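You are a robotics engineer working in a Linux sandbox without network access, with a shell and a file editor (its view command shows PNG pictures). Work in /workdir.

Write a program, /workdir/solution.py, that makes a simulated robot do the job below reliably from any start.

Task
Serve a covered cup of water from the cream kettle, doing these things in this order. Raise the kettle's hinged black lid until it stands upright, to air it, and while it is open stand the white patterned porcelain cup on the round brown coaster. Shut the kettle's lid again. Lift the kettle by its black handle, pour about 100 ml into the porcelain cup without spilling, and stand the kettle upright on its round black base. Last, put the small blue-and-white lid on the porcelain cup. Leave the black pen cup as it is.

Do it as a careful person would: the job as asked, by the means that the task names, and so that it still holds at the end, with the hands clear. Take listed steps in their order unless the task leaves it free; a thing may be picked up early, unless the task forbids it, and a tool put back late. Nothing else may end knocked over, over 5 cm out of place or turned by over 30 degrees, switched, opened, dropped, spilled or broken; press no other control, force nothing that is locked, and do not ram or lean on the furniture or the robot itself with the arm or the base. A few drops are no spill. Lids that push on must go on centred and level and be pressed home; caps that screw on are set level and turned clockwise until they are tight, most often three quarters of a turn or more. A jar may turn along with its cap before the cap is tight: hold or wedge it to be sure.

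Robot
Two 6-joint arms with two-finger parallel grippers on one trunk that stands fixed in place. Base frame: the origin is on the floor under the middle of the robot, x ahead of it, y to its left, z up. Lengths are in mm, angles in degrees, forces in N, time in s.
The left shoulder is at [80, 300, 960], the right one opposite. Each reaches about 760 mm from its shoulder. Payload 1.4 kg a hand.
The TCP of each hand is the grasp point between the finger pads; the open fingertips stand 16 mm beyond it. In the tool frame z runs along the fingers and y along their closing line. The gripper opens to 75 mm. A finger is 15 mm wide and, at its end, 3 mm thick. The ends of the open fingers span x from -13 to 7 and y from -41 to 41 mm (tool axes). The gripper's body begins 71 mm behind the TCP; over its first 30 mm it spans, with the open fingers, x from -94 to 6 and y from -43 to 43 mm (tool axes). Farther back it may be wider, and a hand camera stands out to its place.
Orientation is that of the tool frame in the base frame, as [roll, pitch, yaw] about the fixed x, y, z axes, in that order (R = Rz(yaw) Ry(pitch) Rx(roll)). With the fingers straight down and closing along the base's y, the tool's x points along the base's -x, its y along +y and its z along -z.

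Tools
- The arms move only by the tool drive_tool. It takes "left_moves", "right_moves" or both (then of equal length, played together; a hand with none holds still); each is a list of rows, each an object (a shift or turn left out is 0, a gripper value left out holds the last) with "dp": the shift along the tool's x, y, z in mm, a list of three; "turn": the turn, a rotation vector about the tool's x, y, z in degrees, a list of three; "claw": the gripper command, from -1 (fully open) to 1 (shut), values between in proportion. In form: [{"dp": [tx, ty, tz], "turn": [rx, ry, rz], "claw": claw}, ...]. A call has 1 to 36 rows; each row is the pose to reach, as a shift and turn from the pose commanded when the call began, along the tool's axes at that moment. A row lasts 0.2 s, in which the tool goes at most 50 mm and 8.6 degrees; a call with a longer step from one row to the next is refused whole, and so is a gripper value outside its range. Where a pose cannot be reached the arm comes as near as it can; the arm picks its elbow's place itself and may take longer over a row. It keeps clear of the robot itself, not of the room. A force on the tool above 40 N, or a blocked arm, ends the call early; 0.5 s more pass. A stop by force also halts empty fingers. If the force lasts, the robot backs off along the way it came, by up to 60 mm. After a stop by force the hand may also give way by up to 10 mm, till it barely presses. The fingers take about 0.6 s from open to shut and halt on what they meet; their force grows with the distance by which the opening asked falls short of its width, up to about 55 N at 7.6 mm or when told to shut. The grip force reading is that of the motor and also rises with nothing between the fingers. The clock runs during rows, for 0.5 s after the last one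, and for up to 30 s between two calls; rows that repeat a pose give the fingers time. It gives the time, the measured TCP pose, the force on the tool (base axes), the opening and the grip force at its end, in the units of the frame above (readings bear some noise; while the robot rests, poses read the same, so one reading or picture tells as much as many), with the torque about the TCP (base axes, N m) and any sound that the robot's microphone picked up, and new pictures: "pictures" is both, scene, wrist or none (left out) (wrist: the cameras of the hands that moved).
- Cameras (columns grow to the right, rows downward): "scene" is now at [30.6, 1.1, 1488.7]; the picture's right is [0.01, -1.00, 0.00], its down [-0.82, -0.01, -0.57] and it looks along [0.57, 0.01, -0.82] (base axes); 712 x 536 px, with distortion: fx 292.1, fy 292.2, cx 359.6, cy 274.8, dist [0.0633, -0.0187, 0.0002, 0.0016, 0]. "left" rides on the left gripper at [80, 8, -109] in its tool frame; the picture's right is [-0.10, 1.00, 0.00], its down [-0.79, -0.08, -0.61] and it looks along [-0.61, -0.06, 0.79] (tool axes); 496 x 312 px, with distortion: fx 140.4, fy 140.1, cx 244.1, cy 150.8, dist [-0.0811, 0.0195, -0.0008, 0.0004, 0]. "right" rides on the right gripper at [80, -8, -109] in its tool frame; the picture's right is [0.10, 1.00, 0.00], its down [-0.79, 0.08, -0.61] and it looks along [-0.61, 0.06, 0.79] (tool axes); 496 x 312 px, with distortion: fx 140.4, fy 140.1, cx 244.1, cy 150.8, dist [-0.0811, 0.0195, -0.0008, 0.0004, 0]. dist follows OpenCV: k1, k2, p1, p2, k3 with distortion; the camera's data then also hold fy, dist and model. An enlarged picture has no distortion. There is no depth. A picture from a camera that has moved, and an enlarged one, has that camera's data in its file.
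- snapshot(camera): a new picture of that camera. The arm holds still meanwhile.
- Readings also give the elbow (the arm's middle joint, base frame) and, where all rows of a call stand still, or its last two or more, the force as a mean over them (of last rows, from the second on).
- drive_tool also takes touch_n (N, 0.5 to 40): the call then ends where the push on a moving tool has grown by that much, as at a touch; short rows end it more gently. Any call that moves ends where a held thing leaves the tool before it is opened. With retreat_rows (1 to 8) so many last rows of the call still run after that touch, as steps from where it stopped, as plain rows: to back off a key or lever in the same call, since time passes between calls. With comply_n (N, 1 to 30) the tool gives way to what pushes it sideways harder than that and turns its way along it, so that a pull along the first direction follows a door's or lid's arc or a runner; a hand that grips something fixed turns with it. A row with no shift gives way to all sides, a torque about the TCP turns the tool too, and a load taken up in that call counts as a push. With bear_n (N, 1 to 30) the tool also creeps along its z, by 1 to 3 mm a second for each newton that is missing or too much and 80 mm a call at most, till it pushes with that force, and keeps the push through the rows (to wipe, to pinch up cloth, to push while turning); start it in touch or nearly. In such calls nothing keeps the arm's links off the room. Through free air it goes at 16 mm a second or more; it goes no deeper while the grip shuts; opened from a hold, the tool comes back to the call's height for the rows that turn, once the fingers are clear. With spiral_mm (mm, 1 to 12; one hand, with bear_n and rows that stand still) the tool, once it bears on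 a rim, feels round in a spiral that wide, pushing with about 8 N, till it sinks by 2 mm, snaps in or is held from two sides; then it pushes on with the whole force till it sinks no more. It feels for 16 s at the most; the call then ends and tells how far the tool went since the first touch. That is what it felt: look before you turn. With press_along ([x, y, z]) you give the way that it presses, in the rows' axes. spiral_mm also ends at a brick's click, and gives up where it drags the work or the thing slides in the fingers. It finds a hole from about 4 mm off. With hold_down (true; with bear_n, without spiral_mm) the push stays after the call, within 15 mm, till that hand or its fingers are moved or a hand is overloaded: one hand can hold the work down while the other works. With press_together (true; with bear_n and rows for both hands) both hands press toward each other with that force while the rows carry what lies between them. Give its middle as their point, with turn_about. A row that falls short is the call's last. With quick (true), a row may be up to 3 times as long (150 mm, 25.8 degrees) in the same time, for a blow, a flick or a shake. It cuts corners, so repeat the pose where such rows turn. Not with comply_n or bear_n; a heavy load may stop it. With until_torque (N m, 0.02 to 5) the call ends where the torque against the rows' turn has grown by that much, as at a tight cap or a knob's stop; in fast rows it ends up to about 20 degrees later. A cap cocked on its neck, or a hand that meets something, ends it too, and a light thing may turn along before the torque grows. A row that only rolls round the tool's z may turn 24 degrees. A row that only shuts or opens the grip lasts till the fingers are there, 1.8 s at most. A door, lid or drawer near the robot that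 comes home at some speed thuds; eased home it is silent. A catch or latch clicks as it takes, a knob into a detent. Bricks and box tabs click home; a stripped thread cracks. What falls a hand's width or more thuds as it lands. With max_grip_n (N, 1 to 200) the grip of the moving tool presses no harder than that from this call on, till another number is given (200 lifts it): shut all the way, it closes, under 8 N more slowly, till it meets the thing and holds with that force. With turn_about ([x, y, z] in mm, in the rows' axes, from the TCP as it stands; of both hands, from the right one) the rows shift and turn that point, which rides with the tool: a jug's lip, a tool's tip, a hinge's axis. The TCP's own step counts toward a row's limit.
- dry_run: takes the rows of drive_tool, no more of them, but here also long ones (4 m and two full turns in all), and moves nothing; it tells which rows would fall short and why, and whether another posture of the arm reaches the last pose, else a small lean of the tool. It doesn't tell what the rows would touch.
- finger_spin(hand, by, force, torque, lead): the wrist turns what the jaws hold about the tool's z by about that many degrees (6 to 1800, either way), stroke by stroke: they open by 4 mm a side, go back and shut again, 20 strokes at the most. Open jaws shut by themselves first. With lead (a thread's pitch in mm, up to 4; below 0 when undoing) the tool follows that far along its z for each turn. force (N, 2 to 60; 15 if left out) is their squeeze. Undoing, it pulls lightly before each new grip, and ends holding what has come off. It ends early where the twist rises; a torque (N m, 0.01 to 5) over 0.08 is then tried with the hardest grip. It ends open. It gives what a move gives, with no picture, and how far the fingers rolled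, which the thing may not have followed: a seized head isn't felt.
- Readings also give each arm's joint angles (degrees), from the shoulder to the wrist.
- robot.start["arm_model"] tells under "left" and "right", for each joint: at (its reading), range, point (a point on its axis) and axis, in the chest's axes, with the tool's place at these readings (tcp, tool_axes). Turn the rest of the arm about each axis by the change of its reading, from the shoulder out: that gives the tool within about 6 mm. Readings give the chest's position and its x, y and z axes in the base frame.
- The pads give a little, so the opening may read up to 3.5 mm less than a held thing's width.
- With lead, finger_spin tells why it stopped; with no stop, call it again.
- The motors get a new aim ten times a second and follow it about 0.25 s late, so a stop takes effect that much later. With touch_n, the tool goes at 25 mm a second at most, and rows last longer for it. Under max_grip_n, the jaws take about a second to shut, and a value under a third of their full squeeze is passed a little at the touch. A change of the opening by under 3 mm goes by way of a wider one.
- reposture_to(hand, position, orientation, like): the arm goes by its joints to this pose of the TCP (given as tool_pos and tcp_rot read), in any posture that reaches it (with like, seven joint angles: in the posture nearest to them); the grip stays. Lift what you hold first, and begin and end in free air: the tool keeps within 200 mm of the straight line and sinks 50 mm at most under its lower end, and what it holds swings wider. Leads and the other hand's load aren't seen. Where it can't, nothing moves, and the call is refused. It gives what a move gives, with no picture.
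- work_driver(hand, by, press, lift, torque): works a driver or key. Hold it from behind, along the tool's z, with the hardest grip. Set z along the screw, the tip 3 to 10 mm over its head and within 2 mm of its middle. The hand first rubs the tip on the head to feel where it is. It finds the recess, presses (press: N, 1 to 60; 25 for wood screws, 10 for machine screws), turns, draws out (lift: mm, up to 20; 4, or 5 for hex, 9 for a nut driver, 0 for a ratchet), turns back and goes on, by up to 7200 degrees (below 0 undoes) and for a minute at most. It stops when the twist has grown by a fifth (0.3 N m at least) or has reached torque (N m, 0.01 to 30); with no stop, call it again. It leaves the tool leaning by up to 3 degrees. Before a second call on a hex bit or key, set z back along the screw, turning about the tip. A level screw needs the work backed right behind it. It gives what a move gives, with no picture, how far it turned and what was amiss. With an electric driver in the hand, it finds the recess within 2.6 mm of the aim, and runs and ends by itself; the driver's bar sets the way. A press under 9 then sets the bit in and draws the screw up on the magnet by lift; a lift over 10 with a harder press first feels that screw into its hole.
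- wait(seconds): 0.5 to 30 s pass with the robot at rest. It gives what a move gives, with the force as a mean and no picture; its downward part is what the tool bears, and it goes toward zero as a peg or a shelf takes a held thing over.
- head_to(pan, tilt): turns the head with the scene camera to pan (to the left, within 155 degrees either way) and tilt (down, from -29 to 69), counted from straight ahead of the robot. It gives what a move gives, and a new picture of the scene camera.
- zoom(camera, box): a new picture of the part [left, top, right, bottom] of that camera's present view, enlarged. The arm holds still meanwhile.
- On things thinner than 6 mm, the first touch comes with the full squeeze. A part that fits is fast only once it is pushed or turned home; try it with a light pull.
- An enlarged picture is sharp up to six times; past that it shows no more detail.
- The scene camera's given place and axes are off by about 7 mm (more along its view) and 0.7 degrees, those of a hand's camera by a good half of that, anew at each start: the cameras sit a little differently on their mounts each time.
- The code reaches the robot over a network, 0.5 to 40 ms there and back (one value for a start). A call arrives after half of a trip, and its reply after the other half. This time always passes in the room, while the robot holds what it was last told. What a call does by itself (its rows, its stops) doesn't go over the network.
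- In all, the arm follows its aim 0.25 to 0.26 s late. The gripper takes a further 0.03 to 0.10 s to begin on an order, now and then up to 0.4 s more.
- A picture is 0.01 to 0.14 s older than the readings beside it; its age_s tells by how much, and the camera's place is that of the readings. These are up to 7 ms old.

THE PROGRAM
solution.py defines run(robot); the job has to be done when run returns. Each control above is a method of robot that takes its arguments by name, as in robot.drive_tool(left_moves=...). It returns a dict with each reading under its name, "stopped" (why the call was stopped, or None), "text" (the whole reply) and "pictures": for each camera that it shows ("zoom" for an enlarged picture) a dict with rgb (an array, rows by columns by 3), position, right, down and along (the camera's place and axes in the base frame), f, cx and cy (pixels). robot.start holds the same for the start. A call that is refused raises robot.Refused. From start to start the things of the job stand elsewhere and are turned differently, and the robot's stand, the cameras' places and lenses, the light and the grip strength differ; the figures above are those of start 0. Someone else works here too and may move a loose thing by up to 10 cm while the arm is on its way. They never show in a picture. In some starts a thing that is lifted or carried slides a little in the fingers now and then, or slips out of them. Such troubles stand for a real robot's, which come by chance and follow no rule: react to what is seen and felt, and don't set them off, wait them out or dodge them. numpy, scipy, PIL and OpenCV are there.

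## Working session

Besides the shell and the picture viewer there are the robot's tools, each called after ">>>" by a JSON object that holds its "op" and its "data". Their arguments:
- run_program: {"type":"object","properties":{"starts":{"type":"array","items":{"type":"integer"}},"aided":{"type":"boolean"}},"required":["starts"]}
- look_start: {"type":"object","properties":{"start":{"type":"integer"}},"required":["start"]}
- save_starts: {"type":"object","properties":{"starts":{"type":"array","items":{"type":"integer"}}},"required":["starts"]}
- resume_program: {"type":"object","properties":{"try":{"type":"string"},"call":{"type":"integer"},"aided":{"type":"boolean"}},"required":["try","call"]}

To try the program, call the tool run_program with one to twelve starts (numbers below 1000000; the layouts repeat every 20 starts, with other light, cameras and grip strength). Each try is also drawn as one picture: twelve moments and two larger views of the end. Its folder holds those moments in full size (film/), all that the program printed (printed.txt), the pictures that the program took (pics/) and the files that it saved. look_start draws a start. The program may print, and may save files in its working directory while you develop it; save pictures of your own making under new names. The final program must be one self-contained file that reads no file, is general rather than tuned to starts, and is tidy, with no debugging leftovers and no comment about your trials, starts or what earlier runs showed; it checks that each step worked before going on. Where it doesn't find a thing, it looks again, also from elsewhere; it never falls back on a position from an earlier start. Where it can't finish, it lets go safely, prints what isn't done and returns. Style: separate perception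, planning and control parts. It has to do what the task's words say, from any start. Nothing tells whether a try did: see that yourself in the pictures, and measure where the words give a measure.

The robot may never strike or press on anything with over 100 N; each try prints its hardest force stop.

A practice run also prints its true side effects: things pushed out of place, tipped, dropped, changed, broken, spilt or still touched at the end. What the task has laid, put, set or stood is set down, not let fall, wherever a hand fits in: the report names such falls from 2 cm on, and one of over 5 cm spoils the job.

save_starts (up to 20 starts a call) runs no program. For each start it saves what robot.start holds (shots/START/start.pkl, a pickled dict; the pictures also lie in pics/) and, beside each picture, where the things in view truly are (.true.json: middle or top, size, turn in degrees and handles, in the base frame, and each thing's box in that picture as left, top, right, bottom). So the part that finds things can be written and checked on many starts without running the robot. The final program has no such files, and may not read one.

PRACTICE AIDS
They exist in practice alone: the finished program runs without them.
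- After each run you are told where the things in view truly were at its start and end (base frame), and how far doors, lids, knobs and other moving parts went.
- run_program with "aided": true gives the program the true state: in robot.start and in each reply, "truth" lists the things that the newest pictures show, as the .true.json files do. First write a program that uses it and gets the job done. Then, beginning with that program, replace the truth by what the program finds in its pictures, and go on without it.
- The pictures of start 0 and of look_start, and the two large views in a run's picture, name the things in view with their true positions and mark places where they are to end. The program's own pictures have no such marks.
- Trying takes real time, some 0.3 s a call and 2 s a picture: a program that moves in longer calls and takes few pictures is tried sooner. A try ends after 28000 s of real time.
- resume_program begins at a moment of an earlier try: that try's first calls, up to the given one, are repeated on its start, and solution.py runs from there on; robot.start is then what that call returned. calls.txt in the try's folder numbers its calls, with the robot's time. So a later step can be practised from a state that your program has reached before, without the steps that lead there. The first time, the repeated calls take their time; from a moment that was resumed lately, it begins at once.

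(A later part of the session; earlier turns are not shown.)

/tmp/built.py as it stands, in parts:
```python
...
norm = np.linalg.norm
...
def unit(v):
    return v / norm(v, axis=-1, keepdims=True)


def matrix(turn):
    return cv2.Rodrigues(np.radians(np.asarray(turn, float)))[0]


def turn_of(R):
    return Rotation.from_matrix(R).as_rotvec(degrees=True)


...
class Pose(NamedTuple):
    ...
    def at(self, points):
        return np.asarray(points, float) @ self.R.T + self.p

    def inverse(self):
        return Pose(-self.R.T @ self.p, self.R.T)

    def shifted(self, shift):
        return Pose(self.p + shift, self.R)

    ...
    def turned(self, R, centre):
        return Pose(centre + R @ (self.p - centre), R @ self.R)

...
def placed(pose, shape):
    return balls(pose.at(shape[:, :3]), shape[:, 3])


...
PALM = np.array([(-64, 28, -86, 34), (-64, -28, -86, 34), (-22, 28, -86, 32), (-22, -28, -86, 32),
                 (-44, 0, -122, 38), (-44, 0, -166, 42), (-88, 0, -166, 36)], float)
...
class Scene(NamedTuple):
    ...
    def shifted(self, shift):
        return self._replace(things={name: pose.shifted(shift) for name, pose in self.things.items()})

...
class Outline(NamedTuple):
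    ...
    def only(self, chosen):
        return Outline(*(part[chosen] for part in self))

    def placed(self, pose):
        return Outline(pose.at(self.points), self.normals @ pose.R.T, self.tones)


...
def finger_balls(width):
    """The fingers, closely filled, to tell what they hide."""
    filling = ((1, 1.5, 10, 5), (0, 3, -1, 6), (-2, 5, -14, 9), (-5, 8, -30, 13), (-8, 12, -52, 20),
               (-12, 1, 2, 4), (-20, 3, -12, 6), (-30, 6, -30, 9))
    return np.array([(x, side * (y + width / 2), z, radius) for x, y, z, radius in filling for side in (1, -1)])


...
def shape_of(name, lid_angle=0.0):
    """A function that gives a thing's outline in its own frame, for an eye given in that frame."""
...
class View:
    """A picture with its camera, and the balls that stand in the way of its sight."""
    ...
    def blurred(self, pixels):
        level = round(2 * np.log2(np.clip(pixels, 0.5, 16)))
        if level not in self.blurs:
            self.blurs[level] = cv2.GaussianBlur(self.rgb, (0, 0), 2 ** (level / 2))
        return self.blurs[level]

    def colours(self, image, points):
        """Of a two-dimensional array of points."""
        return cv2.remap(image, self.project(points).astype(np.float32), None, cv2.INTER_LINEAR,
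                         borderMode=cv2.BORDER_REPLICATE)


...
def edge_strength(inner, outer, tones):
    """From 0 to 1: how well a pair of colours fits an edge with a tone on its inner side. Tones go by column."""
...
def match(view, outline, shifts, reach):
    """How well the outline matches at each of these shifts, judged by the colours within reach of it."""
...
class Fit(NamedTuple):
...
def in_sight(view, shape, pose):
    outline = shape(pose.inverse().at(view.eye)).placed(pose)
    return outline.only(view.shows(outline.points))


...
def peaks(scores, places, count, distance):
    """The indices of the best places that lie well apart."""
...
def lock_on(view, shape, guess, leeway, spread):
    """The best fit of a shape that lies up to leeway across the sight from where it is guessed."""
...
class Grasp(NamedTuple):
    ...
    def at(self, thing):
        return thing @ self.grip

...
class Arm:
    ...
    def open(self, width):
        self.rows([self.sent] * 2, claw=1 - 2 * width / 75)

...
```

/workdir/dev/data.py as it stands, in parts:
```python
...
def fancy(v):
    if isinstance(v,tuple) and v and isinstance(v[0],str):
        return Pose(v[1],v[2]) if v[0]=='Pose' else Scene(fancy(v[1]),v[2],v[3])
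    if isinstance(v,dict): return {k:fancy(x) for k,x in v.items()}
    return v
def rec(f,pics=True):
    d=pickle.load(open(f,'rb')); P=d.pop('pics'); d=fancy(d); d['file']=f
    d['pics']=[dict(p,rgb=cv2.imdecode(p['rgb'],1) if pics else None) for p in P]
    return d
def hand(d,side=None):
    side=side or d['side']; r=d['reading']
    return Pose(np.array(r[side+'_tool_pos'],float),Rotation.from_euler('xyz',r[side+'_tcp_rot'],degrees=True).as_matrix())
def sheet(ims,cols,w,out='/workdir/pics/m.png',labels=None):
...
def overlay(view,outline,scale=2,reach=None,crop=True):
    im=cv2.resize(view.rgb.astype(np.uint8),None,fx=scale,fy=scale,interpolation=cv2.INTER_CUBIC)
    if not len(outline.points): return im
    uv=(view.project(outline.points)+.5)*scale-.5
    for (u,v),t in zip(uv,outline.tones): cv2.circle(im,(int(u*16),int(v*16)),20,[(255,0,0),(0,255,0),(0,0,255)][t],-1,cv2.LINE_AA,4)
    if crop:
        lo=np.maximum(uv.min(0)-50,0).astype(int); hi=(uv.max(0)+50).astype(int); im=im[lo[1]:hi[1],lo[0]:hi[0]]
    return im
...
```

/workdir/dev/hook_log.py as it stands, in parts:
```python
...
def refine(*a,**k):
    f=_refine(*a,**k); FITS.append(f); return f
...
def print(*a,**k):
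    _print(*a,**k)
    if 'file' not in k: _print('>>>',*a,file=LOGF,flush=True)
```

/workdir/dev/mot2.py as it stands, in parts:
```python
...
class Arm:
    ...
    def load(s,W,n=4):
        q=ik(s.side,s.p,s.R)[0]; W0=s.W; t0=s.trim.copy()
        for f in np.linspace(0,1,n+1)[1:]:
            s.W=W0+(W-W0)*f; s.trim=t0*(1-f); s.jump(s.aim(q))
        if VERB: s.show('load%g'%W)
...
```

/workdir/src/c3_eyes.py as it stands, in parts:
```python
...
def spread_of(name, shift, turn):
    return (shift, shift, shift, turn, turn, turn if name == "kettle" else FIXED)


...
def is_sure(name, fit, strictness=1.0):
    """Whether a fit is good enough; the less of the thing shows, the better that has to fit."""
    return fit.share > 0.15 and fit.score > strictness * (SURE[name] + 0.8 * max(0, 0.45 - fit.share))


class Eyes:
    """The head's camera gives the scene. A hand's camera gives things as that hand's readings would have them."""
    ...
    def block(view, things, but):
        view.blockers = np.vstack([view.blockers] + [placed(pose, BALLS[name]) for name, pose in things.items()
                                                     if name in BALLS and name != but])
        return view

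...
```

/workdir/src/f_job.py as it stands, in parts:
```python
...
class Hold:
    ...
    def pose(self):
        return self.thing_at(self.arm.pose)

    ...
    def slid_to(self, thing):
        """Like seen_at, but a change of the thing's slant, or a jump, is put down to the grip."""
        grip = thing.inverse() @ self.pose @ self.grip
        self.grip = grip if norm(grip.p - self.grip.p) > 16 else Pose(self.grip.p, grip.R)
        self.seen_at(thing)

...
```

```bash
cd /workdir && sed -n 118,147p runs/030_start1/log.txt | cut -c1-220; cat runs/030_start1/res.txt; cat runs/030_start1/printed.txt | head; ls runs/030_start1 | head -60 | tr '\n' ' '
```

```text
    #126 105.8 repo l [ 659.5    4.2 1046. ] F [ -4.3   4.1 -11.9] w 23.7 56.9  
    #127 106.6 repo l [ 661.3    0.4 1037.7] F [-10.    8.1 -10.5] w 23.7 57.4  
    #128 107.3 repo l [ 664.3   -4.3 1031.2] F [ -0.7   1.7 -10.3] w 23.7 56.3  
    #129 108.1 repo l [ 666.4   -8.7 1018.7] F [-14.4  11.3 -10. ] w 23.7 56.7  
d027 108.1 follow kettle 0.63/0.58 err [ 4.   7.3 -1. ] [ 0.3 -0.1  0.1] moved [ 1.5 -0.7 -1.4] [-0.4  0.2  0. ] tilt 0.0  0.2s 
    #131 109.0 repo l [ 666.2   -9.5 1021.3] F [-4.9  5.2 -9.7] w 23.7 57.4  
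    #132 109.7 repo l [ 666.5  -10.1 1023.9] F [ -1.6   0.9 -11.4] w 23.7 57.4  
    #133 110.5 repo l [ 667.5   -8.6 1022. ] F [ 4.8 -3.5 -9.2] w 23.7 57.1  
    #134 111.2 repo l [ 667.7   -6.9 1018.3] F [ -1.5   1.5 -10.4] w 23.7 56.2  
    #135 111.9 repo l [ 666.5   -8.4 1019.2] F [ -0.6   0.3 -11.4] w 23.7 57.3  
    #136 112.6 repo l [ 666.    -9.2 1020.8] F [  6.9  -5.5 -11.6] w 23.7 56.8  
    #137 113.4 repo l [ 666.5   -8.5 1020.5] F [  0.4   0.1 -12.2] w 23.7 56.6  
    #138 114.1 repo l [ 667.6   -7.  1017.9] F [-12.1   9.6 -11.9] w 23.7 56.9  
    #139 114.8 repo l [ 667.    -9.7 1021. ] F [  3.6  -1.9 -13.4] w 23.7 57.1  
    #140 115.5 repo l [ 666.3  -10.7 1023. ] F [  1.   -1.2 -13.3] w 23.7 57.1  
    #141 116.3 repo l [ 666.7   -9.5 1022.9] F [  6.4  -5.9 -14.5] w 23.7 57.0  
    #142 117.0 repo l [ 666.9   -7.8 1019. ] F [  9.9  -8.2 -13.5] w 23.7 56.9  
d028 117.0 follow kettle 0.65/0.54 err [ 6.2  4.2 -6.5] [-0.6 -0.7 -1.1] moved [ 4.2 -7.7 -3.7] [-0.8  0.8 -1.6] tilt 0.0  0.2s 
d029 117.0 follow kettle 0.14/0.70 err [ 16.  -39.3  13.1] [-21.   -1.1  -2.1] moved [ 26.  -69.7  47.9] [-1.1 20.3 -0.5] tilt 0.0 IGNORED 2.3s 
>>> While putting the kettle back: the kettle is not seen in the hand.
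d030 117.0 follow kettle 0.12/0.64 err [-10.8  24.2   0.1] [ 0.1 -2.8 12.7] moved [-0.8 -6.3 34.9] [-1.9 -1.  13.3] tilt 0.0 IGNORED 2.2s 
>>> While putting the kettle back: the kettle is not seen in the hand.
d031 117.0 follow kettle 0.12/0.64 err [-12.1  24.6  -0.6] [ 0.4 -2.3 12.8] moved [-1.9 -6.2 34.2] [-1.5 -1.  13.4] tilt 0.0 IGNORED 2.2s 
>>> While putting the kettle back: the kettle is not seen in the hand.
    #148 124.8 repo l [663.5  -9.6 967.9] F [-8.4  5.6 -4.1] w 23.7 57.4  
    #149 125.9 driv l [665.3  -8.  973.8] F [-3.   1.  -4.5] w 46.0 2.4  
    #150 128.1 driv l [581.4 -15.3 974.4] F [ 9.7 -8.8 -8. ] w 46.0 1.9  
    #151 134.0 driv l [ 237.5  388.7 1030.6] F [-0.5 -2.6 -0.4] w 45.8 0.0  
d032 134.0 confirm kettle scene 0.03/1.00 at [663.   98.5 783.1] NO err [135.  -60.  -76.3] [81.4 56.8 43.1] 0.4s 
(-75, 0, 2) l [ 0.2  1.1 -1.5] [ 0.3  1.1 -1.4] [-0.3  0.8 -0.3] [-0.4  0.5  1.2] 23.9 23.9 23.7 56.9
[ WARN:0@128.635] global loadsave.cpp:1063 imwrite_ Unsupported depth image for selected encoder is fallbacked to CV_8U.
While putting the kettle back: the kettle is not seen in the hand.
While putting the kettle back: the kettle is not seen in the hand.
While putting the kettle back: the kettle is not seen in the hand.
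calls.txt d001_calibrate.pkl d002_calibrate.pkl d003_confirm.pkl d004_confirm.pkl d005_confirm.pkl d006_confirm.pkl d007_confirm.pkl d008_confirm.pkl d009_confirm.pkl d010_close_up.pkl d011_close_up.pkl d012_close_up.pkl d013_follow.pkl d014_follow.pkl d015_follow.pkl d016_follow.pkl d017_follow.pkl d018_follow.pkl d019_follow.pkl d020_follow.pkl d021_follow.pkl d022_follow.pkl d023_follow.pkl d024_follow.pkl d025_follow.pkl d026_follow.pkl d027_follow.pkl d028_follow.pkl d029_follow.pkl d030_follow.pkl d031_follow.pkl d032_confirm.pkl film film.png log.txt pics printed.txt res.txt solution.py v_75_0_2_a.png v_75_0_2_b.png 
```

```bash
cd /workdir && python3 - <<'E'
import pickle,glob,numpy as np
for f in sorted(glob.glob('runs/030_start1/d0[12]*_follow.pkl')):
    d=pickle.load(open(f,'rb')); R=d['args'][1][0][2]
    print(f[-16:], '%.1e'%abs(R@R.T-np.eye(3)).max(), end='; ')
E
echo; grep -v "confirm\|calib" runs/030_start12/log.txt | cut -c1-190 | sed -n 12,60p
```

```text
/d013_follow.pkl 2.4e-15; /d014_follow.pkl 2.0e-14; /d015_follow.pkl 1.6e-13; /d016_follow.pkl 1.3e-12; /d017_follow.pkl 1.1e-11; /d018_follow.pkl 8.6e-11; /d019_follow.pkl 7.0e-10; /d020_follow.pkl 5.6e-09; /d021_follow.pkl 4.6e-08; /d022_follow.pkl 3.7e-07; /d023_follow.pkl 3.0e-06; /d024_follow.pkl 2.5e-05; /d025_follow.pkl 2.0e-04; /d026_follow.pkl 1.6e-03; /d027_follow.pkl 1.3e-02; /d028_follow.pkl 1.0e-01; /d029_follow.pkl 1.0e+00; 
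d012 31.3 close_up right kettle 0.85/0.63 moved [-0.   0.6 -0.4] [-0.2 -0.2  0.2] 0.1s 
    #29 32.7 driv r [523.9 -16.9 966.7] F [-3.4 -2.6  1.4] w 45.8 0.1  
    #30 33.9 driv r [524.4 -16.6 966.8] F [-4.3 -3.1  1. ] w 24.5 49.6  
    #31 34.6 repo r [524.6 -16.9 967.7] F [-4.6 -3.2 -1.1] w 24.5 50.1  
    #32 35.3 repo r [524.6 -16.9 968.9] F [-2.9 -1.3 -4.1] w 24.5 50.1  
    #33 36.1 repo r [524.8 -17.  970.2] F [-3.1 -2.1 -8.1] w 24.5 49.8  
    #34 36.8 repo r [525.2 -16.1 970.8] F [-5.5 -6.5 -7.9] w 24.5 49.8  
    #35 37.6 repo r [525.8 -15.2 973.1] F [  0.7   2.4 -16.2] w 24.5 50.1  
    #36 38.3 repo r [525.6 -15.5 981.8] F [  2.9   2.1 -16.6] w 24.5 49.6  
    #37 39.0 repo r [524.7 -14.8 992.3] F [  0.6   0.5 -16.3] w 24.5 50.8  
    #38 39.8 repo r [524.5 -14.8 998.1] F [  0.5  -0.7 -14.3] w 24.5 50.0  
d013 39.8 follow kettle 0.67/0.51 err [-15.   -0.6   3.5] [ 0.2  0.9 -0.4] moved [-3.8  0.3 -3.7] [-1.5  0.1 -0. ] tilt 2.1  0.1s 
    #40 40.7 repo r [ 524.   -14.5 1009.1] F [  0.   -0.3 -15.3] w 24.5 50.3  
    #41 41.4 repo r [ 523.8  -14.5 1016.3] F [  1.   -0.9 -13.6] w 24.5 50.1  
    #42 42.2 repo r [ 523.   -15.8 1016.2] F [  0.1  -0.9 -14.9] w 24.5 49.5  
    #43 42.9 repo r [ 523.1  -16.  1016.1] F [  1.4   0.  -15.6] w 24.5 49.9  
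d014 42.9 follow kettle 0.63/0.57 err [-13.8  -0.9   2.6] [ 0.2  0.8 -0.8] moved [ 1.1 -1.1 -0.8] [-0.   0.  -0.4] tilt 0.3  0.1s 
    #45 43.8 repo r [ 521.2  -14.1 1017.1] F [  6.1   4.9 -13.9] w 24.5 49.9  
    #46 44.6 repo r [ 521.1  -15.4 1022.4] F [  2.3   2.5 -16.4] w 24.5 50.0  
    #47 45.3 repo r [ 522.1  -17.6 1024.5] F [  1.8   0.9 -14.3] w 24.5 50.6  
    #48 46.0 repo r [ 520.8  -16.7 1025. ] F [ -1.7  -3.1 -12.3] w 24.5 50.2  
    #49 46.8 repo r [ 520.5  -16.1 1025.2] F [ -1.8  -3.  -10.7] w 24.5 49.6  
    #50 47.5 repo r [ 520.9  -14.8 1027.5] F [ -3.2  -4.9 -10.4] w 24.5 50.0  
    #51 48.2 repo r [ 521.1  -13.9 1026.2] F [ -3.   -4.9 -11.1] w 24.5 49.7  
    #52 49.0 repo r [ 521.8  -14.4 1025. ] F [ 0.2  0.2 -8.8] w 24.5 49.9  
    #53 49.7 repo r [ 522.1  -15.1 1024.2] F [ 0.6  1.2 -9.3] w 24.5 50.1  
    #54 50.4 repo r [ 522.1  -15.2 1024.1] F [ 1.3 -0.1 -9.2] w 24.5 49.8  
    #55 51.1 repo r [ 521.6  -16.1 1021.8] F [ 0.5  1.2 -9.5] w 24.5 50.2  
d015 51.1 follow kettle 0.64/0.58 err [-11.5  -1.9   1.2] [-0.   0.5 -0.6] moved [1.9 1.3 0.4] [ 0.4 -0.1 -0.1] tilt 0.5  0.1s 
    #58 52.1 repo r [ 521.1  -16.9 1025.4] F [  5.    5.6 -15.7] w 24.5 50.8  
    #59 52.9 repo r [ 521.5  -24.5 1039.7] F [  3.5   0.7 -13.1] w 35.7 7.0  
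>>> -75 0 2 the kettle is not in the fingers, which are 36 mm apart
d016 55.4 follow kettle 0.63/0.39 err [-13.8   0.7   2.7] [ 0.7  1.5 -0.6] moved [ 11.5  76.1 -18.7] [  6.8  29.5 -10.6] tilt 34.1  1.8s 
    #64 58.8 repo r [ 521.5  -22.1 1034.8] F [ 4.2  4.2 -8.9] w 28.0 49.4  
    #65 59.6 repo r [ 521.9  -18.9 1036.4] F [ 0.5 -0.4 -9.8] w 28.0 49.6  
    #66 60.3 repo r [ 522.9  -15.2 1038.7] F [ 1.2 -0.8 -7.1] w 28.0 50.7  
    #67 61.0 repo r [ 522.7  -12.7 1038.3] F [-6.7 -7.7 -4.9] w 28.0 50.4  
d017 61.0 follow kettle 0.67/0.42 err [-13.2   0.4   2.1] [ 0.7  1.3 -1.1] moved [ 1.7 -0.6 -0.9] [0.1 0.  0.2] tilt 23.9  0.1s 
    #69 62.0 repo r [ 522.1   -7.3 1039.6] F [-4.4 -6.2 -4.7] w 28.0 49.6  
    #70 62.7 repo r [ 522.5   -4.6 1040. ] F [ 1.1 -0.1 -6.2] w 28.0 49.8  
    #71 63.4 repo r [ 522.3   -3.1 1036.1] F [-2.8 -4.4 -2.6] w 28.0 49.9  
    #72 64.2 repo r [ 521.9    0.8 1035.6] F [-1.8 -2.3 -3.2] w 28.0 50.0  
d018 64.2 follow kettle 0.70/0.47 err [-12.7  -1.    2.1] [ 0.2  0.8 -0.8] moved [2.  0.1 0.3] [ 0.4 -0.   0.6] tilt 12.1  0.2s 
    #74 65.1 repo r [ 521.8    2.8 1030.8] F [-3.  -3.6 -4.5] w 28.0 50.0  
    #75 65.8 repo r [ 521.1    5.1 1029.3] F [ 1.   0.7 -3.6] w 28.0 49.9  
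    #76 66.6 repo r [ 520.3    7.2 1022.9] F [ 0.6  1.4 -1. ] w 28.0 50.1  
    #77 67.3 repo r [ 519.3    8.8 1017.5] F [ 3.5  4.8 -4.5] w 28.0 50.1  
d019 67.3 follow kettle 0.67/0.53 err [-11.5  -1.6   2.4] [ 0.1  0.4 -1.1] moved [ 2.4  0.8 -1.2] [0.6 0.2 0.4] tilt 0.3  0.2s 
    #79 68.3 repo r [ 519.1    8.1 1001.6] F [-0.1 -1.5 -4.9] w 28.0 49.8  
```

```bash
cd /workdir && grep -v "confirm\|calib" runs/030_start12/log.txt | cut -c1-170 | awk 'BEGIN{w=0} /^    #/{ if (match($0,/ w [0-9.]+/)) {x=substr($0,RSTART+3,RLENGTH-3)+0; if (x-w>0.6||w-x>0.6) print; w=x}; next} /follow/{ if (n++%3==0) print; next} /close_up/{next} {print}' | sed -n 8,70p; cat runs/030_start12/res.txt
```

```text
    #64 58.8 repo r [ 521.5  -22.1 1034.8] F [ 4.2  4.2 -8.9] w 28.0 49.4  
d019 67.3 follow kettle 0.67/0.53 err [-11.5  -1.6   2.4] [ 0.1  0.4 -1.1] moved [ 2.4  0.8 -1.2] [0.6 0.2 0.4] tilt 0.3  0.2s 
    #99 82.4 driv r [521.8   9.5 967.6] F [1.1 0.9 0.4] w 45.8 0.0  
    #113 106.8 driv r [539.7 -17.4 967.2] F [-3.  -2.3  2.4] w 24.8 50.0  
d027 112.8 follow kettle 0.73/0.45 err [-15.2  -0.9   3.7] [0.2 0.9 0.8] moved [-4.5  5.3 -4.4] [-1.4  0.7 -0.9] tilt 1.7  0.1s 
    #123 113.7 repo r [ 539.2  -20.5 1014.6] F [ 5.6  7.  -9. ] w 35.7 41.6  
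>>> -75 13 2 the kettle is not in the fingers, which are 36 mm apart
    #128 119.3 repo r [ 539.   -20.5 1011.9] F [ 1.3  2.  -9.7] w 29.4 50.3  
d030 124.7 follow kettle 0.62/0.51 err [-13.8  -0.9   2.8] [ 0.1  0.8 -0.1] moved [ 2.8 -1.2  0.4] [ 0.2  0.  -2.2] tilt 0.2  0.2s 
    #173 150.8 driv r [534.   -5.1 970.4] F [-0.3 -0.7  0.2] w 46.5 0.0  
    #192 179.7 driv r [534.5 -19.3 965.5] F [-4.2 -2.   1.4] w 24.8 49.7  
d038 185.6 follow kettle 0.66/0.56 err [-15.4  -1.    3.1] [0.3 1.  3.1] moved [-3.8  2.4 -4.5] [-1.4  0.2  0.6] tilt 1.6  0.2s 
d041 194.4 follow kettle 0.71/0.41 err [-13.4  -0.5   2.9] [ 0.4 -0.3  3.4] moved [-0.8  2.3 -1.6] [ 0.1  0.  -1.6] tilt 15.6  0.2s 
d044 204.1 follow kettle 0.82/0.51 err [-4.5 -0.8 -1.1] [ 0.7 -0.6  0.4] moved [-4.5 -1.5 -3.7] [-0.8  0.1 -2.9] tilt 60.2  0.2s 
d047 215.9 follow kettle 0.90/0.55 err [-8.7 -2.1 -0.2] [0.2 0.4 0.1] moved [-4.3 -1.1 -1.1] [-0.8 -0.4 -1.6] tilt 73.6  0.2s 
d050 225.6 follow kettle 0.79/0.30 err [-11.3  -0.4   2.3] [ 0.6  0.6 -0.1] moved [0.4 1.7 2. ] [ 0.2  0.4 -0.1] tilt 30.5  0.1s 
d053 241.0 follow kettle 0.67/0.56 err [-10.1   1.7  -1.2] [ 0.8 -0.   1.3] moved [ 0.6  6.  -1.7] [0.2 0.8 1.6] tilt 0.0  0.2s 
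>>> While putting the kettle back: the kettle is not seen in the hand.
>>> While putting the kettle back: the kettle is not seen in the hand.
d056 241.0 follow kettle 0.17/0.59 err [-25.2 -26.4   4.2] [-4.4 -2.2  2.7] moved [ -6.4 -10.5  21.3] [ 1.6 -5.3  1.4] tilt 0.0 IGNORED 2.0s 
>>> While putting the kettle back: the kettle is not seen in the hand.
    #293 249.2 driv r [532.1 -14.6 981.6] F [ 0.5  0.2 -6.5] w 46.5 4.1  
(-75, 4, 12) r [2.7 0.9 8.2] [ 3.7  1.  10.1] [5.4 0.1 9.1] [-1.2  2.8  5.3] 24.8 24.1 23.8 50.2
```

```bash
cd /workdir && cat dev/g.py | head -50; cat runs/030_start6/log.txt | grep -v "^    #" | cut -c1-170 | head -24
```

```text
# usage: g.py RUNGLOB cols w ids... : pictures with the fitted outline
exec(open('/workdir/dev/data.py').read())
ims=[];lab=[]
for a in sys.argv[3:]:
    if 's' in a: run=a; continue
    f=glob.glob('/workdir/runs/%s/d%03d_*.pkl'%(run,int(a)))[0]; d=rec(f); A=[fancy(x) for x in d['args']]; k=d['kind']; res=d['res']
    cam=A[0] if k in('grip','close_up','water','calibrate') else 'scene'
    if k=='confirm' and len(A)>3: cam=A[3]
    sh=d['shifts'][cam] if cam=='scene' else hand(d,cam).R@d['shifts'][cam]
    v=View(d['pics'][0],sh); ang=0
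    if cam!='scene': h=hand(d,cam); v.blockers=np.vstack([placed(h,finger_balls(d['reading'][cam+'_width'])),placed(h,PALM[2:4])])
    if k=='grip': name=A[1]; pose=h@(res or A[2]).inverse()
    elif k=='close_up': name=A[1]; pose=res or A[2]; ang=A[4] if len(A)>4 else 0
    elif k=='follow': name=A[0]; pose=res or fancy(A[1][0])
    elif k=='confirm': name=A[0]; pose=res.things[name] if res else A[1]; ang=res.lid_angle if res else A[2].lid_angle
    else: name=None
    ims.append(overlay(v,in_sight(v,shape_of(name,ang),pose),1,crop=False) if name else d['pics'][0]['rgb']); lab.append(f.split('/')[-1][:-4])
sheet(ims,int(sys.argv[1]),int(sys.argv[2]),labels=lab)
d001 1.8 calibrate left 0.95/1.00 [-2.3 -2.5  0.3] 0.1s 
d002 5.9 calibrate right 0.96/1.00 [ 1.1 -1.7 -2.1] 0.1s 
d003 9.4 confirm kettle scene 0.80/1.00 at [715.5 265.1 788.5] lid 0 err [ 5.5 -4.9  8.5] [-0.2 -0.7 -0.3] 0.3s 
d004 9.4 confirm cup scene 0.89/1.00 at [ 664.8 -104.6  792.4] err [ 0.8 -4.6 11.9] 0.1s 
d005 9.4 confirm cup lid scene 0.97/1.00 at [ 527.8 -100.1  791.1] err [ 0.8 -4.1 11.1] 0.1s 
d006 9.4 confirm coaster scene 0.99/1.00 at [552.2  36.  792.1] err [ 1.2 -5.  12.1] 0.1s 
d007 9.4 confirm base scene 0.65/0.81 at [803.8  84.2 791.1] err [ 3.8 -5.8 11.1] 0.1s 
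d008 9.4 confirm pen cup scene 0.62/1.00 at [ 624.9 -242.8  779.4] err [ 9.9 -7.8 -0.6] 0.1s 
d009 27.7 confirm kettle scene 0.73/0.69 at [714.7 265.2 777.5] lid 0 err [ 4.7 -4.8 -2.5] [-0.1 -0.5 -0.1] 0.3s 
d010 27.7 close_up left kettle 0.27/0.69 moved [ 3.9 14.3 -0.8] [ 1.5 -0.6  0.5] 0.2s the left hand's camera does not find the kettle
>>> -75 6.5 2 the left hand's camera does not find the kettle
d011 41.5 confirm kettle scene 0.81/1.00 at [715.4 265.1 777.4] lid 0 err [ 5.4 -5.  -2.6] [-0.2 -0.7 -0.2] 0.3s 
d012 50.2 confirm kettle scene 0.76/0.71 at [715.4 265.3 777.2] lid 0 err [ 5.3 -4.7 -2.8] [-0.1 -0.6 -0.1] 0.3s 
d013 50.2 close_up left kettle 0.29/0.73 moved [ 5.4 13.8 -1. ] [1.5 0.3 0.4] 0.2s the left hand's camera does not find the kettle
>>> -75 0 2 the left hand's camera does not find the kettle
d014 63.9 confirm kettle scene 0.81/1.00 at [715.5 265.1 777.4] lid 0 err [ 5.5 -4.9 -2.6] [-0.2 -0.7 -0.2] 0.3s 
d015 72.8 confirm kettle scene 0.72/0.69 at [714.9 265.2 777.5] lid 0 err [ 4.9 -4.8 -2.5] [-0.1 -0.5 -0.1] 0.3s 
d016 72.8 close_up left kettle 0.32/0.70 moved [  8.6  14.8 -10.2] [ 2.  -0.1 -1.1] 0.2s the left hand's camera does not find the kettle
>>> -75 13 2 the left hand's camera does not find the kettle
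d017 86.6 confirm kettle scene 0.81/1.00 at [715.5 265.1 777.4] lid 0 err [ 5.5 -4.9 -2.6] [-0.2 -0.7 -0.2] 0.3s 
d018 95.7 confirm kettle scene 0.75/0.67 at [715.7 265.3 777. ] lid 0 err [ 5.7 -4.6 -3. ] [-0.1 -0.6 -0.2] 0.3s 
d019 95.7 close_up left kettle 0.27/0.75 moved [ 4.2 12.7  1.8] [0.9 0.1 0.6] 0.2s the left hand's camera does not find the kettle
>>> -75 4 12 the left hand's camera does not find the kettle
d020 109.3 confirm kettle scene 0.80/1.00 at [715.5 265.1 777.4] lid 0 err [ 5.5 -4.9 -2.6] [-0.2 -0.7 -0.2] 0.4s 
```

```bash
cd /workdir && sed -i 's/grip = thing.inverse() @ self.pose @ self.grip/grip = thing.inverse() @ self.pose @ self.grip/' src/f_job.py && python3 dev/g.py 2 700 030_start6 10 030_start3 10 && cat dev/data.py | head -40
```

```text
import sys,glob,pickle
sys.path.insert(0,'/workdir')
import numpy as np,cv2
_src=''.join(open(f).read() for f in sorted(glob.glob('/workdir/src/*.py')))
open('/tmp/built.py','w').write(_src)
exec(compile(_src,'/tmp/built.py','exec'))
np.set_printoptions(precision=1,suppress=True,linewidth=200)
def fancy(v):
    if isinstance(v,tuple) and v and isinstance(v[0],str):
        return Pose(v[1],v[2]) if v[0]=='Pose' else Scene(fancy(v[1]),v[2],v[3])
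    if isinstance(v,dict): return {k:fancy(x) for k,x in v.items()}
    return v
def rec(f,pics=True):
    d=pickle.load(open(f,'rb')); P=d.pop('pics'); d=fancy(d); d['file']=f
    d['pics']=[dict(p,rgb=cv2.imdecode(p['rgb'],1) if pics else None) for p in P]
    return d
def hand(d,side=None):
    side=side or d['side']; r=d['reading']
    return Pose(np.array(r[side+'_tool_pos'],float),Rotation.from_euler('xyz',r[side+'_tcp_rot'],degrees=True).as_matrix())
def sheet(ims,cols,w,out='/workdir/pics/m.png',labels=None):
    ims=[cv2.resize(i,(w,int(i.shape[0]*w/i.shape[1])),interpolation=cv2.INTER_AREA) for i in ims]
    rows=[ims[i:i+cols] for i in range(0,len(ims),cols)]; hs=[min(int(w*1.2),max(i.shape[0] for i in r)) for r in rows]
    W=np.zeros((sum(hs),cols*w,3),np.uint8); y=0; k=0
    for r,h in zip(rows,hs):
        for c,i in enumerate(r):
            if i.shape[0]>h: i=cv2.resize(i,(int(i.shape[1]*h/i.shape[0]),h),interpolation=cv2.INTER_AREA)
            W[y:y+i.shape[0],c*w:c*w+i.shape[1]]=i
            if labels: cv2.putText(W,labels[k],(c*w+3,y+13),0,.45,(0,255,0),1)
            k+=1
        y+=h
    cv2.imwrite(out,W[:,:,::-1])
def overlay(view,outline,scale=2,reach=None,crop=True):
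    im=cv2.resize(view.rgb.astype(np.uint8),None,fx=scale,fy=scale,interpolation=cv2.INTER_CUBIC)
    if not len(outline.points): return im
    uv=(view.project(outline.points)+.5)*scale-.5
    for (u,v),t in zip(uv,outline.tones): cv2.circle(im,(int(u*16),int(v*16)),20,[(255,0,0),(0,255,0),(0,0,255)][t],-1,cv2.LINE_AA,4)
    if crop:
        lo=np.maximum(uv.min(0)-50,0).astype(int); hi=(uv.max(0)+50).astype(int); im=im[lo[1]:hi[1],lo[0]:hi[0]]
    return im
import json
```

View /workdir/pics/m.png

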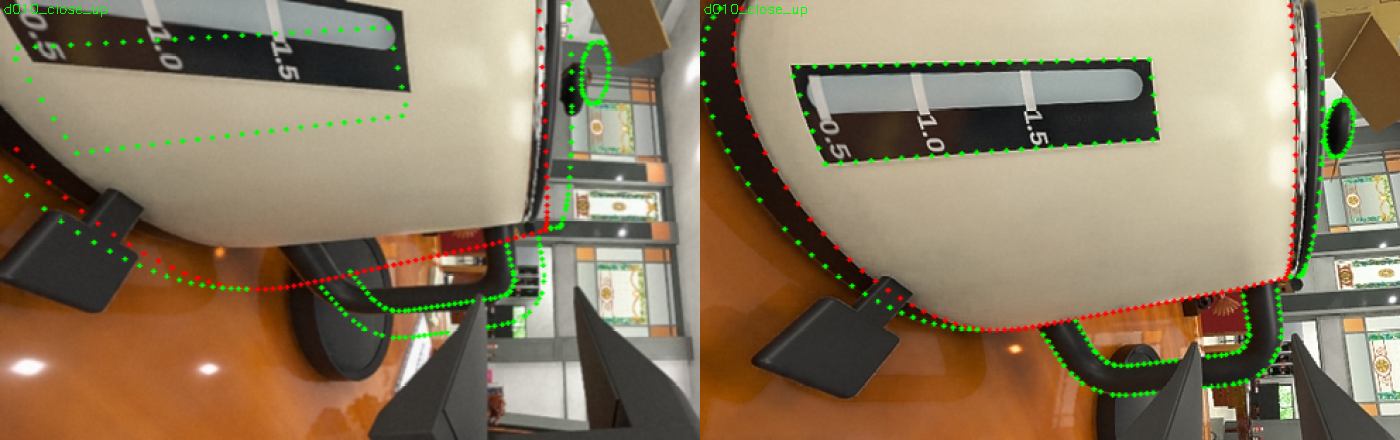

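```bash
cd /workdir && cat > dev/locktest.py <<'E'
exec(open('/workdir/dev/data.py').read())
import time
fs=sorted(glob.glob('/workdir/runs/02[89]*/d*_close_up.pkl')+glob.glob('/workdir/runs/030*/d*_close_up.pkl'))
cases=[]
for f in fs:
    d=rec(f,False); A=[fancy(x) for x in d['args']]
    if A[3]<20: continue
    cases.append(f)
def load(f):
    d=rec(f); A=[fancy(x) for x in d['args']]; cam=A[0]; h=hand(d,cam)
    v=View(d['pics'][0],h.R@d['shifts'][cam]); v.blockers=np.vstack([placed(h,finger_balls(d['reading'][cam+'_width'])),placed(h,PALM[2:4])])
    Eyes.block(v,fancy(d['kw']).get('others') or {},A[1])
    return d,A,h,v
if __name__=='__main__':
  for f in cases:
    d,A,h,v=load(f); r=d['res']
    print(f[14:40],A[0],A[1],A[3],None if r is None else (r.at(A[2].inverse().at(h.p))-h.p,turn_of(r.R@A[2].R.T)))
E
python3 dev/locktest.py | cut -c1-150 | sed 's/array//g'
```

```text
028_start1/d009_close_up.p left kettle 36 (([-3.7, -9.4,  2.9]), ([-1.7,  0.1, -0. ]))
028_start1/d018_close_up.p right cup 36 (([  7.5,  -9. , -15.2]), ([-1.3,  2.8, -0. ]))
028_start1/d034_close_up.p left kettle 36 (([-1.3, -6.7,  1. ]), ([-2.2, -0.1, -0.1]))
028_start1/d043_close_up.p right kettle 36 (([ 14.3,  -4.3, -21.7]), ([-3.4,  2.9,  0.6]))
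028_start1/d137_close_up.p right cup lid 36 (([  0.5,  -7.9, -14.1]), ([-0.5,  2.2, -0. ]))
028_start1/d143_close_up.p right cup 21 None
029_start0/d011_close_up.p right kettle 36 (([11.2,  6.1,  0.8]), ([0.2, 1.5, 0.2]))
029_start0/d021_close_up.p right cup 36 (([11.2,  5.5, -3. ]), ([0.9, 0.5, 0. ]))
029_start0/d032_close_up.p right coaster 27 (([ 1.4, -1.9, -0.1]), ([ 0.1, -0.3, -0. ]))
029_start0/d035_close_up.p right coaster 27 (([-0.2, -0.3, -0.5]), ([ 0.1, -0.1,  0. ]))
029_start0/d043_close_up.p right kettle 36 (([11.1,  4.6, -2. ]), ([1.1, 0.4, 1. ]))
029_start0/d053_close_up.p right kettle 36 (([11.5,  6.3, -1.3]), ([0.6, 1.3, 0.9]))
029_start0/d149_close_up.p right cup lid 36 (([13.8,  2.9, -7. ]), ([ 0.7,  0.6, -0. ]))
029_start0/d160_close_up.p right cup 27 (([-2.6,  1.2,  3.7]), ([-0.1,  0.1,  0. ]))
029_start0/d163_close_up.p right cup 27 (([-1.2,  0.9,  1.5]), ([-0.2, -0.6,  0. ]))
029_start12/d010_close_up. left kettle 36 (([ 5.3, -2.9, 10.1]), ([-5.2,  0.7,  0.4]))
029_start12/d020_close_up. right cup 36 (([14.8,  0.1,  3.7]), ([ 0.5, -2. ,  0. ]))
029_start12/d031_close_up. right coaster 27 (([0.1, 0.8, 1.1]), ([ 0.4,  0.2, -0. ]))
029_start12/d034_close_up. right coaster 27 (([0.1, 0.4, 0.8]), ([ 0.3,  0.3, -0. ]))
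029_start12/d042_close_up. left kettle 36 (([ 3.9, -1.7, 10.5]), ([-4.1, -0.1,  0.3]))
029_start12/d052_close_up. right kettle 36 (([0.7, 0.9, 6.1]), ([ 4.6, -0.8,  0.1]))
029_start12/d062_close_up. right kettle 36 (([1.6, 1. , 6.4]), ([ 4.6, -0.5, -0.3]))
029_start12/d152_close_up. right cup 36 (([12.1,  1.8,  1.5]), ([ 1.4, -1.8, -0. ]))
029_start12/d163_close_up. right coaster 27 (([0.2, 0. , 1. ]), ([ 0.4,  0.1, -0. ]))
029_start12/d166_close_up. right coaster 27 (([-0.2, -0. , -0.2]), ([ 0.2,  0.3, -0. ]))
029_start3/d010_close_up.p left kettle 36 (([-6.9, -7.4,  8.6]), ([ 2.2, -1.3,  0.3]))
029_start3/d020_close_up.p left cup 36 (([-3. , -8.2,  3.9]), ([ 1. , -2.3, -0. ]))
029_start3/d031_close_up.p left coaster 27 (([ 0.6, -1. ,  0.5]), ([ 1.1,  1.1, -0. ]))
029_start3/d034_close_up.p left coaster 27 (([ 0.8, -1.4,  0.7]), ([1.2, 1.1, 0. ]))
029_start3/d042_close_up.p left kettle 36 (([-10.1,  -7.3,   9.6]), ([ 1.2, -0.7,  0.6]))
029_start3/d052_close_up.p left kettle 36 (([-11.2,  -6.8,  10.5]), ([ 1.3, -1. , -0.1]))
029_start7/d010_close_up.p left kettle 36 (([ 9.1, -0.8, -8. ]), ([-1.6,  2.2,  0.1]))
029_start7/d020_close_up.p right cup 36 (([10.8,  3.2, -5.8]), ([-2.1, -2.2, -0. ]))
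030_start1/d010_close_up.p left kettle 36 (([-1.4, -6.6,  1.1]), ([-2.3,  0.1, -0.5]))
030_start12/d010_close_up. right kettle 36 (([1.1, 0.8, 6.3]), ([ 4.7, -0.7, -0.1]))
030_start12/d024_close_up. right kettle 36 (([0.2, 1.9, 6.8]), ([ 4.6, -0.7, -0. ]))
030_start12/d035_close_up. right kettle 36 (([1.9, 1.1, 5.3]), ([ 4.6, -0.9, -0.5]))
030_start15/d010_close_up. right kettle 36 (([20.1,  0.8, -9.1]), ([-0.1,  1.9,  0.3]))
030_start15/d034_close_up. right kettle 36 (([19. ,  0.1, -9.2]), ([0. , 1.9, 0.2]))
030_start15/d058_close_up. right kettle 36 (([19.6,  0.2, -9.7]), ([0. , 1.9, 0.2]))
030_start3/d010_close_up.p left kettle 36 (([-11.4,  -6.7,  11. ]), ([ 1.1, -0.8, -0. ]))
030_start3/d035_close_up.p left kettle 36 (([-8.2, -7.2,  4.1]), ([ 2.6, -2. ,  0.8]))
030_start3/d040_close_up.p left kettle 36 (([-7.2, -7.4,  3.9]), ([ 2.4, -2.1,  0.3]))
030_start3/d045_close_up.p left kettle 36 (([-5.7, -6.9,  4.4]), ([ 2.6, -1.7, -0.1]))
030_start3/d050_close_up.p left kettle 36 (([-2.8, -5.8,  3.7]), ([2.1, 0.1, 0.2]))
030_start5/d010_close_up.p left kettle 36 (([ 4.5, -6.9,  0.2]), ([-3.5, -0.6, -1. ]))
030_start6/d010_close_up.p left kettle 36 None
030_start6/d013_close_up.p left kettle 36 None
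030_start6/d016_close_up.p left kettle 36 None
030_start6/d019_close_up.p left kettle 36 None
030_start6/d022_close_up.p left kettle 36 None
030_start6/d025_close_up.p left kettle 36 None
```

```bash
cd /workdir && cat > dev/locktest2.py <<'E'
__name__='x'
exec(open('/workdir/dev/locktest.py').read())
def match2(view,points,normals,tones,reach):
    grain=view.grain(points[0,0])
    image,offsets=view.blurred(reach/grain/2),max(reach,1.2*grain)*normals
    inner,outer=(view.colours(image,points+side*offsets) for side in (-1,1))
    return edge_strength(inner,outer,tones).mean(1)
def lock2(view,shape,guess,spread,N=1200,rounds=((0.55,7),(0.2,5),(0.1,3.5)),keep=24,first=10):
    outline=in_sight(view,shape,guess)
    if len(outline.points)<12: return Fit(0.,guess,0.)
    outline=outline.only(slice(None,None,len(outline.points)//90+1))
    centre=outline.points.mean(0); rng=np.random.default_rng(0); moves=np.zeros((1,6))
    sp=np.multiply(spread,[1,1,1,2,2,2])
    for part,reach in rounds:
        moves=(moves[:,None]+part*sp*rng.normal(size=(len(moves),N//len(moves),6))).reshape(-1,6)
        pts=outline.points+moves[:,None,:3]+np.cross(np.radians(moves[:,None,3:]),outline.points-centre)
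        sc=match2(view,pts,outline.normals,outline.tones,reach)
        moves=moves[peaks(sc,moves[:,:3],keep,reach)]
    fits=[refine(view,shape,guess.turned(matrix(m[3:]),centre).shifted(m[:3]),guess,spread,(10,6,4,2.5,2)) for m in moves[:3]]
    return max(fits,key=lambda f:f.score)
rng=np.random.default_rng(1)
algs={'old':lambda v,s,g,n:lock_on(v,s,g,36,spread_of(n,36,3)),
      'ce':lambda v,s,g,n:lock2(v,s,g,spread_of(n,30,3)),
      'ce2':lambda v,s,g,n:lock2(v,s,g,spread_of(n,30,3),N=2400,keep=40),
      'ce3':lambda v,s,g,n:lock2(v,s,g,spread_of(n,30,3),N=2400,rounds=((0.55,10),(0.25,6),(0.1,3.5)),keep=40)}
res={}
for f in cases[::1]:
    d,A,h,v=load(f); r=d['res']; name=A[1]; shape=shape_of(name,A[4] if len(A)>4 else 0)
    if r is None:
        print(f[14:34],[(k,'%.2f'%a(v,shape,A[2],name).score) for k,a in algs.items()]); continue
    for t in range(4):
        g=r.turned(matrix(unit(rng.normal(size=3))*rng.uniform(3,8)),h.p).shifted(rng.normal(size=3)*11)
        for k,a in algs.items():
            t0=time.time(); fit=a(v,shape,g,name); t0=time.time()-t0
            key=(name,k); P=r.inverse().at(h.p) if name=='kettle' else np.array([0,0,40.])
            ok=norm(fit.pose.at(P)-r.at(P))<5
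            res.setdefault(key,[]).append((ok,(not ok) and is_sure(name,fit,0.85),t0))
for k in sorted(res): print(k,len(res[k]),np.round(np.mean(res[k],0),3).tolist())
E
python3 dev/locktest2.py
```

```text
028_start1/d143_clos [('old', '0.31'), ('ce', '0.56'), ('ce2', '0.54'), ('ce3', '0.54')]
030_start6/d010_clos [('old', '0.27'), ('ce', '0.35'), ('ce2', '0.35'), ('ce3', '0.35')]
030_start6/d013_clos [('old', '0.29'), ('ce', '0.36'), ('ce2', '0.36'), ('ce3', '0.37')]
030_start6/d016_clos [('old', '0.32'), ('ce', '0.32'), ('ce2', '0.33'), ('ce3', '0.32')]
030_start6/d019_clos [('old', '0.27'), ('ce', '0.28'), ('ce2', '0.29'), ('ce3', '0.29')]
030_start6/d022_clos [('old', '0.27'), ('ce', '0.25'), ('ce2', '0.25'), ('ce3', '0.26')]
030_start6/d025_clos [('old', '0.27'), ('ce', '0.31'), ('ce2', '0.27'), ('ce3', '0.27')]
('coaster', 'ce') 32 [0.562, 0.312, 0.088]
('coaster', 'ce2') 32 [0.531, 0.344, 0.162]
('coaster', 'ce3') 32 [0.5, 0.312, 0.165]
('coaster', 'old') 32 [0.719, 0.25, 0.033]
('cup', 'ce') 32 [0.875, 0.062, 0.133]
('cup', 'ce2') 32 [0.875, 0.031, 0.244]
('cup', 'ce3') 32 [0.875, 0.031, 0.247]
('cup', 'old') 32 [0.938, 0.062, 0.068]
('cup lid', 'ce') 8 [1.0, 0.0, 0.099]
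('cup lid', 'ce2') 8 [1.0, 0.0, 0.174]
('cup lid', 'ce3') 8 [1.0, 0.0, 0.183]
('cup lid', 'old') 8 [1.0, 0.0, 0.05]
('kettle', 'ce') 108 [0.694, 0.269, 0.171]
('kettle', 'ce2') 108 [0.694, 0.269, 0.291]
('kettle', 'ce3') 108 [0.694, 0.278, 0.296]
('kettle', 'old') 108 [0.62, 0.222, 0.131]
```

```bash
cd /workdir && cat > dev/locktest3.py <<'E'
__name__='x'
exec(open('/workdir/dev/locktest2.py').read().split('rng=np.random.default_rng(1)')[0])
f=[c for c in cases if '030_start6/d010' in c][0]
d,A,h,v=load(f); shape=shape_of('kettle'); g=A[2]
rng=np.random.default_rng(0); out=[]
for t in range(150):
    g2=g.turned(matrix(rng.normal(size=3)*5),h.p).shifted(rng.normal(size=3)*12)
    fit=refine(v,shape,g2,g2,spread_of('kettle',40,8),(20,14,10,8,6,4,2.5,2)); out.append(fit)
out.sort(key=lambda f:-f.score)
for r in out[:8]: print('%.2f'%r.score,r.pose.at(g.inverse().at(h.p))-h.p,turn_of(r.pose.R@g.R.T))
print(d['reading']['left_joint angles'],h.p)
sheet([overlay(v,in_sight(v,shape,out[0].pose),1,crop=False)],1,700)
E
python3 dev/locktest3.py
```

```text
0.85 [ 17.9   3.6 -13. ] [ 8.1  4.6 -0.6]
0.85 [ 17.9   3.6 -13. ] [ 8.1  4.6 -0.6]
0.85 [ 17.9   3.6 -13. ] [ 8.1  4.5 -0.6]
0.85 [ 17.9   3.6 -13. ] [ 8.1  4.6 -0.6]
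0.85 [ 18.    3.6 -13. ] [ 8.1  4.6 -0.6]
0.85 [ 17.9   3.6 -13. ] [ 8.1  4.6 -0.6]
0.85 [ 17.8   3.6 -13. ] [ 8.1  4.5 -0.6]
0.85 [ 17.9   3.6 -13. ] [ 8.1  4.5 -0.6]
[21.5, 44.6, 0.0, 108.7, -63.4, 113.2, -90.1] [636.9 186.5 956.8]
```

View /workdir/pics/m.png

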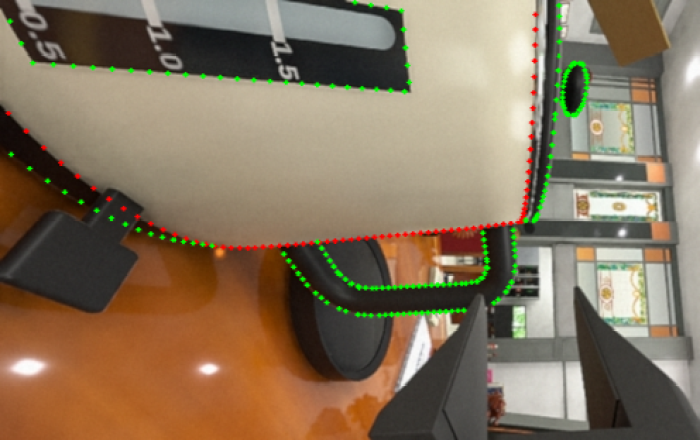

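```bash
cd /workdir && cat > dev/locktest4.py <<'E'
__name__='x'
exec(open('/workdir/dev/locktest2.py').read().split('rng=np.random.default_rng(1)')[0])
def lock3(view, shape, guess, leeway, spread, reaches=(14,10,6,4,2.5,2), count=3, start=None):
    start=start or guess
    outline = in_sight(view, shape, start)
    if len(outline.points) < 12: return Fit(0.0, guess, 0.0)
    sight = unit(outline.points.mean(0) - view.eye)
    across = unit(np.cross(sight, view.axes[1]))
    marks = np.linspace(-leeway, leeway, 2 * int(leeway / 3) + 1)
    shifts = np.array(list(product(marks, marks))) @ [across, np.cross(sight, across)]
    scores = match(view, outline, shifts, 3.5)
    fits = [refine(view, shape, start.shifted(shifts[k]), guess, spread, reaches) for k in peaks(scores, shifts, count, 9)]
    return max(fits, key=lambda fit: fit.score)
def multi(v,s,g,n,h,enough,turn=6,**k):
    best=lock3(v,s,g,36,spread_of(n,30,turn),**k)
    for t in product((-5,5),repeat=3):
        if best.score>enough: break
        f=lock3(v,s,g,36,spread_of(n,30,turn),start=g.turned(matrix(t),h.p),**k)
        best=max(best,f,key=lambda f:f.score)
    return best
rng=np.random.default_rng(1)
algs={'old':lambda v,s,g,n,h:lock_on(v,s,g,36,spread_of(n,36,3)),
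      'loose':lambda v,s,g,n,h:lock3(v,s,g,36,spread_of(n,30,7)),
      'loose20':lambda v,s,g,n,h:lock3(v,s,g,36,spread_of(n,30,7),reaches=(20,14,10,8,6,4,2.5,2)),
      'multi':lambda v,s,g,n,h:multi(v,s,g,n,h,0.75,7),
      }
res={}; sc={}
for f in cases[::1]:
    d,A,h,v=load(f); r=d['res']; name=A[1]; shape=shape_of(name,A[4] if len(A)>4 else 0)
    if r is None:
        print(f[14:34],[(k,'%.2f'%a(v,shape,A[2],name,h).score) for k,a in algs.items()]); continue
    r=refine(v,shape,r,r,spread_of(name,30,7),(3,2.5,2,2)); sc.setdefault(name,[]).append(round(r.score,2)); r=r.pose
    for t in range(3):
        g=r.turned(matrix(unit(rng.normal(size=3))*rng.uniform(3,10)),h.p).shifted(rng.normal(size=3)*11)
        for k,a in algs.items():
            t0=time.time(); fit=a(v,shape,g,name,h); t0=time.time()-t0
            key=(name,k); P=r.inverse().at(h.p) if name=='kettle' else np.array([0,0,40.])
            e=norm(fit.pose.at(P)-r.at(P)); ok=e<6
            res.setdefault(key,[]).append((ok,(not ok) and is_sure(name,fit,0.85),e>12 and is_sure(name,fit,0.85),t0))
for k in sorted(res): print(k,len(res[k]),np.round(np.mean(res[k],0),3).tolist())
print({k:(min(x),max(x)) for k,x in sc.items()})
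E
python3 dev/locktest4.py
```

```text
028_start1/d143_clos [('old', '0.31'), ('loose', '0.54'), ('loose20', '0.25'), ('multi', '0.54')]
030_start6/d010_clos [('old', '0.27'), ('loose', '0.85'), ('loose20', '0.85'), ('multi', '0.85')]
030_start6/d013_clos [('old', '0.29'), ('loose', '0.85'), ('loose20', '0.85'), ('multi', '0.85')]
030_start6/d016_clos [('old', '0.32'), ('loose', '0.83'), ('loose20', '0.84'), ('multi', '0.83')]
030_start6/d019_clos [('old', '0.27'), ('loose', '0.57'), ('loose20', '0.85'), ('multi', '0.85')]
030_start6/d022_clos [('old', '0.27'), ('loose', '0.81'), ('loose20', '0.81'), ('multi', '0.81')]
030_start6/d025_clos [('old', '0.27'), ('loose', '0.83'), ('loose20', '0.84'), ('multi', '0.83')]
('coaster', 'loose') 24 [0.75, 0.042, 0.042, 0.031]
('coaster', 'loose20') 24 [0.792, 0.042, 0.042, 0.037]
('coaster', 'multi') 24 [0.875, 0.125, 0.125, 0.065]
('coaster', 'old') 24 [0.625, 0.208, 0.167, 0.029]
('cup', 'loose') 24 [0.875, 0.083, 0.083, 0.06]
('cup', 'loose20') 24 [0.917, 0.042, 0.042, 0.072]
('cup', 'multi') 24 [0.958, 0.042, 0.042, 0.106]
('cup', 'old') 24 [0.833, 0.125, 0.083, 0.055]
('cup lid', 'loose') 6 [1.0, 0.0, 0.0, 0.039]
('cup lid', 'loose20') 6 [1.0, 0.0, 0.0, 0.047]
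('cup lid', 'multi') 6 [1.0, 0.0, 0.0, 0.039]
('cup lid', 'old') 6 [1.0, 0.0, 0.0, 0.037]
('kettle', 'loose') 81 [0.827, 0.136, 0.0, 0.111]
('kettle', 'loose20') 81 [0.852, 0.136, 0.012, 0.132]
('kettle', 'multi') 81 [0.852, 0.136, 0.012, 0.382]
('kettle', 'old') 81 [0.444, 0.296, 0.148, 0.101]
{'kettle': (np.float64(0.48), np.float64(0.88)), 'cup': (np.float64(0.75), np.float64(0.95)), 'cup lid': (np.float64(0.82), np.float64(0.87)), 'coaster': (np.float64(0.88), np.float64(0.99))}
```

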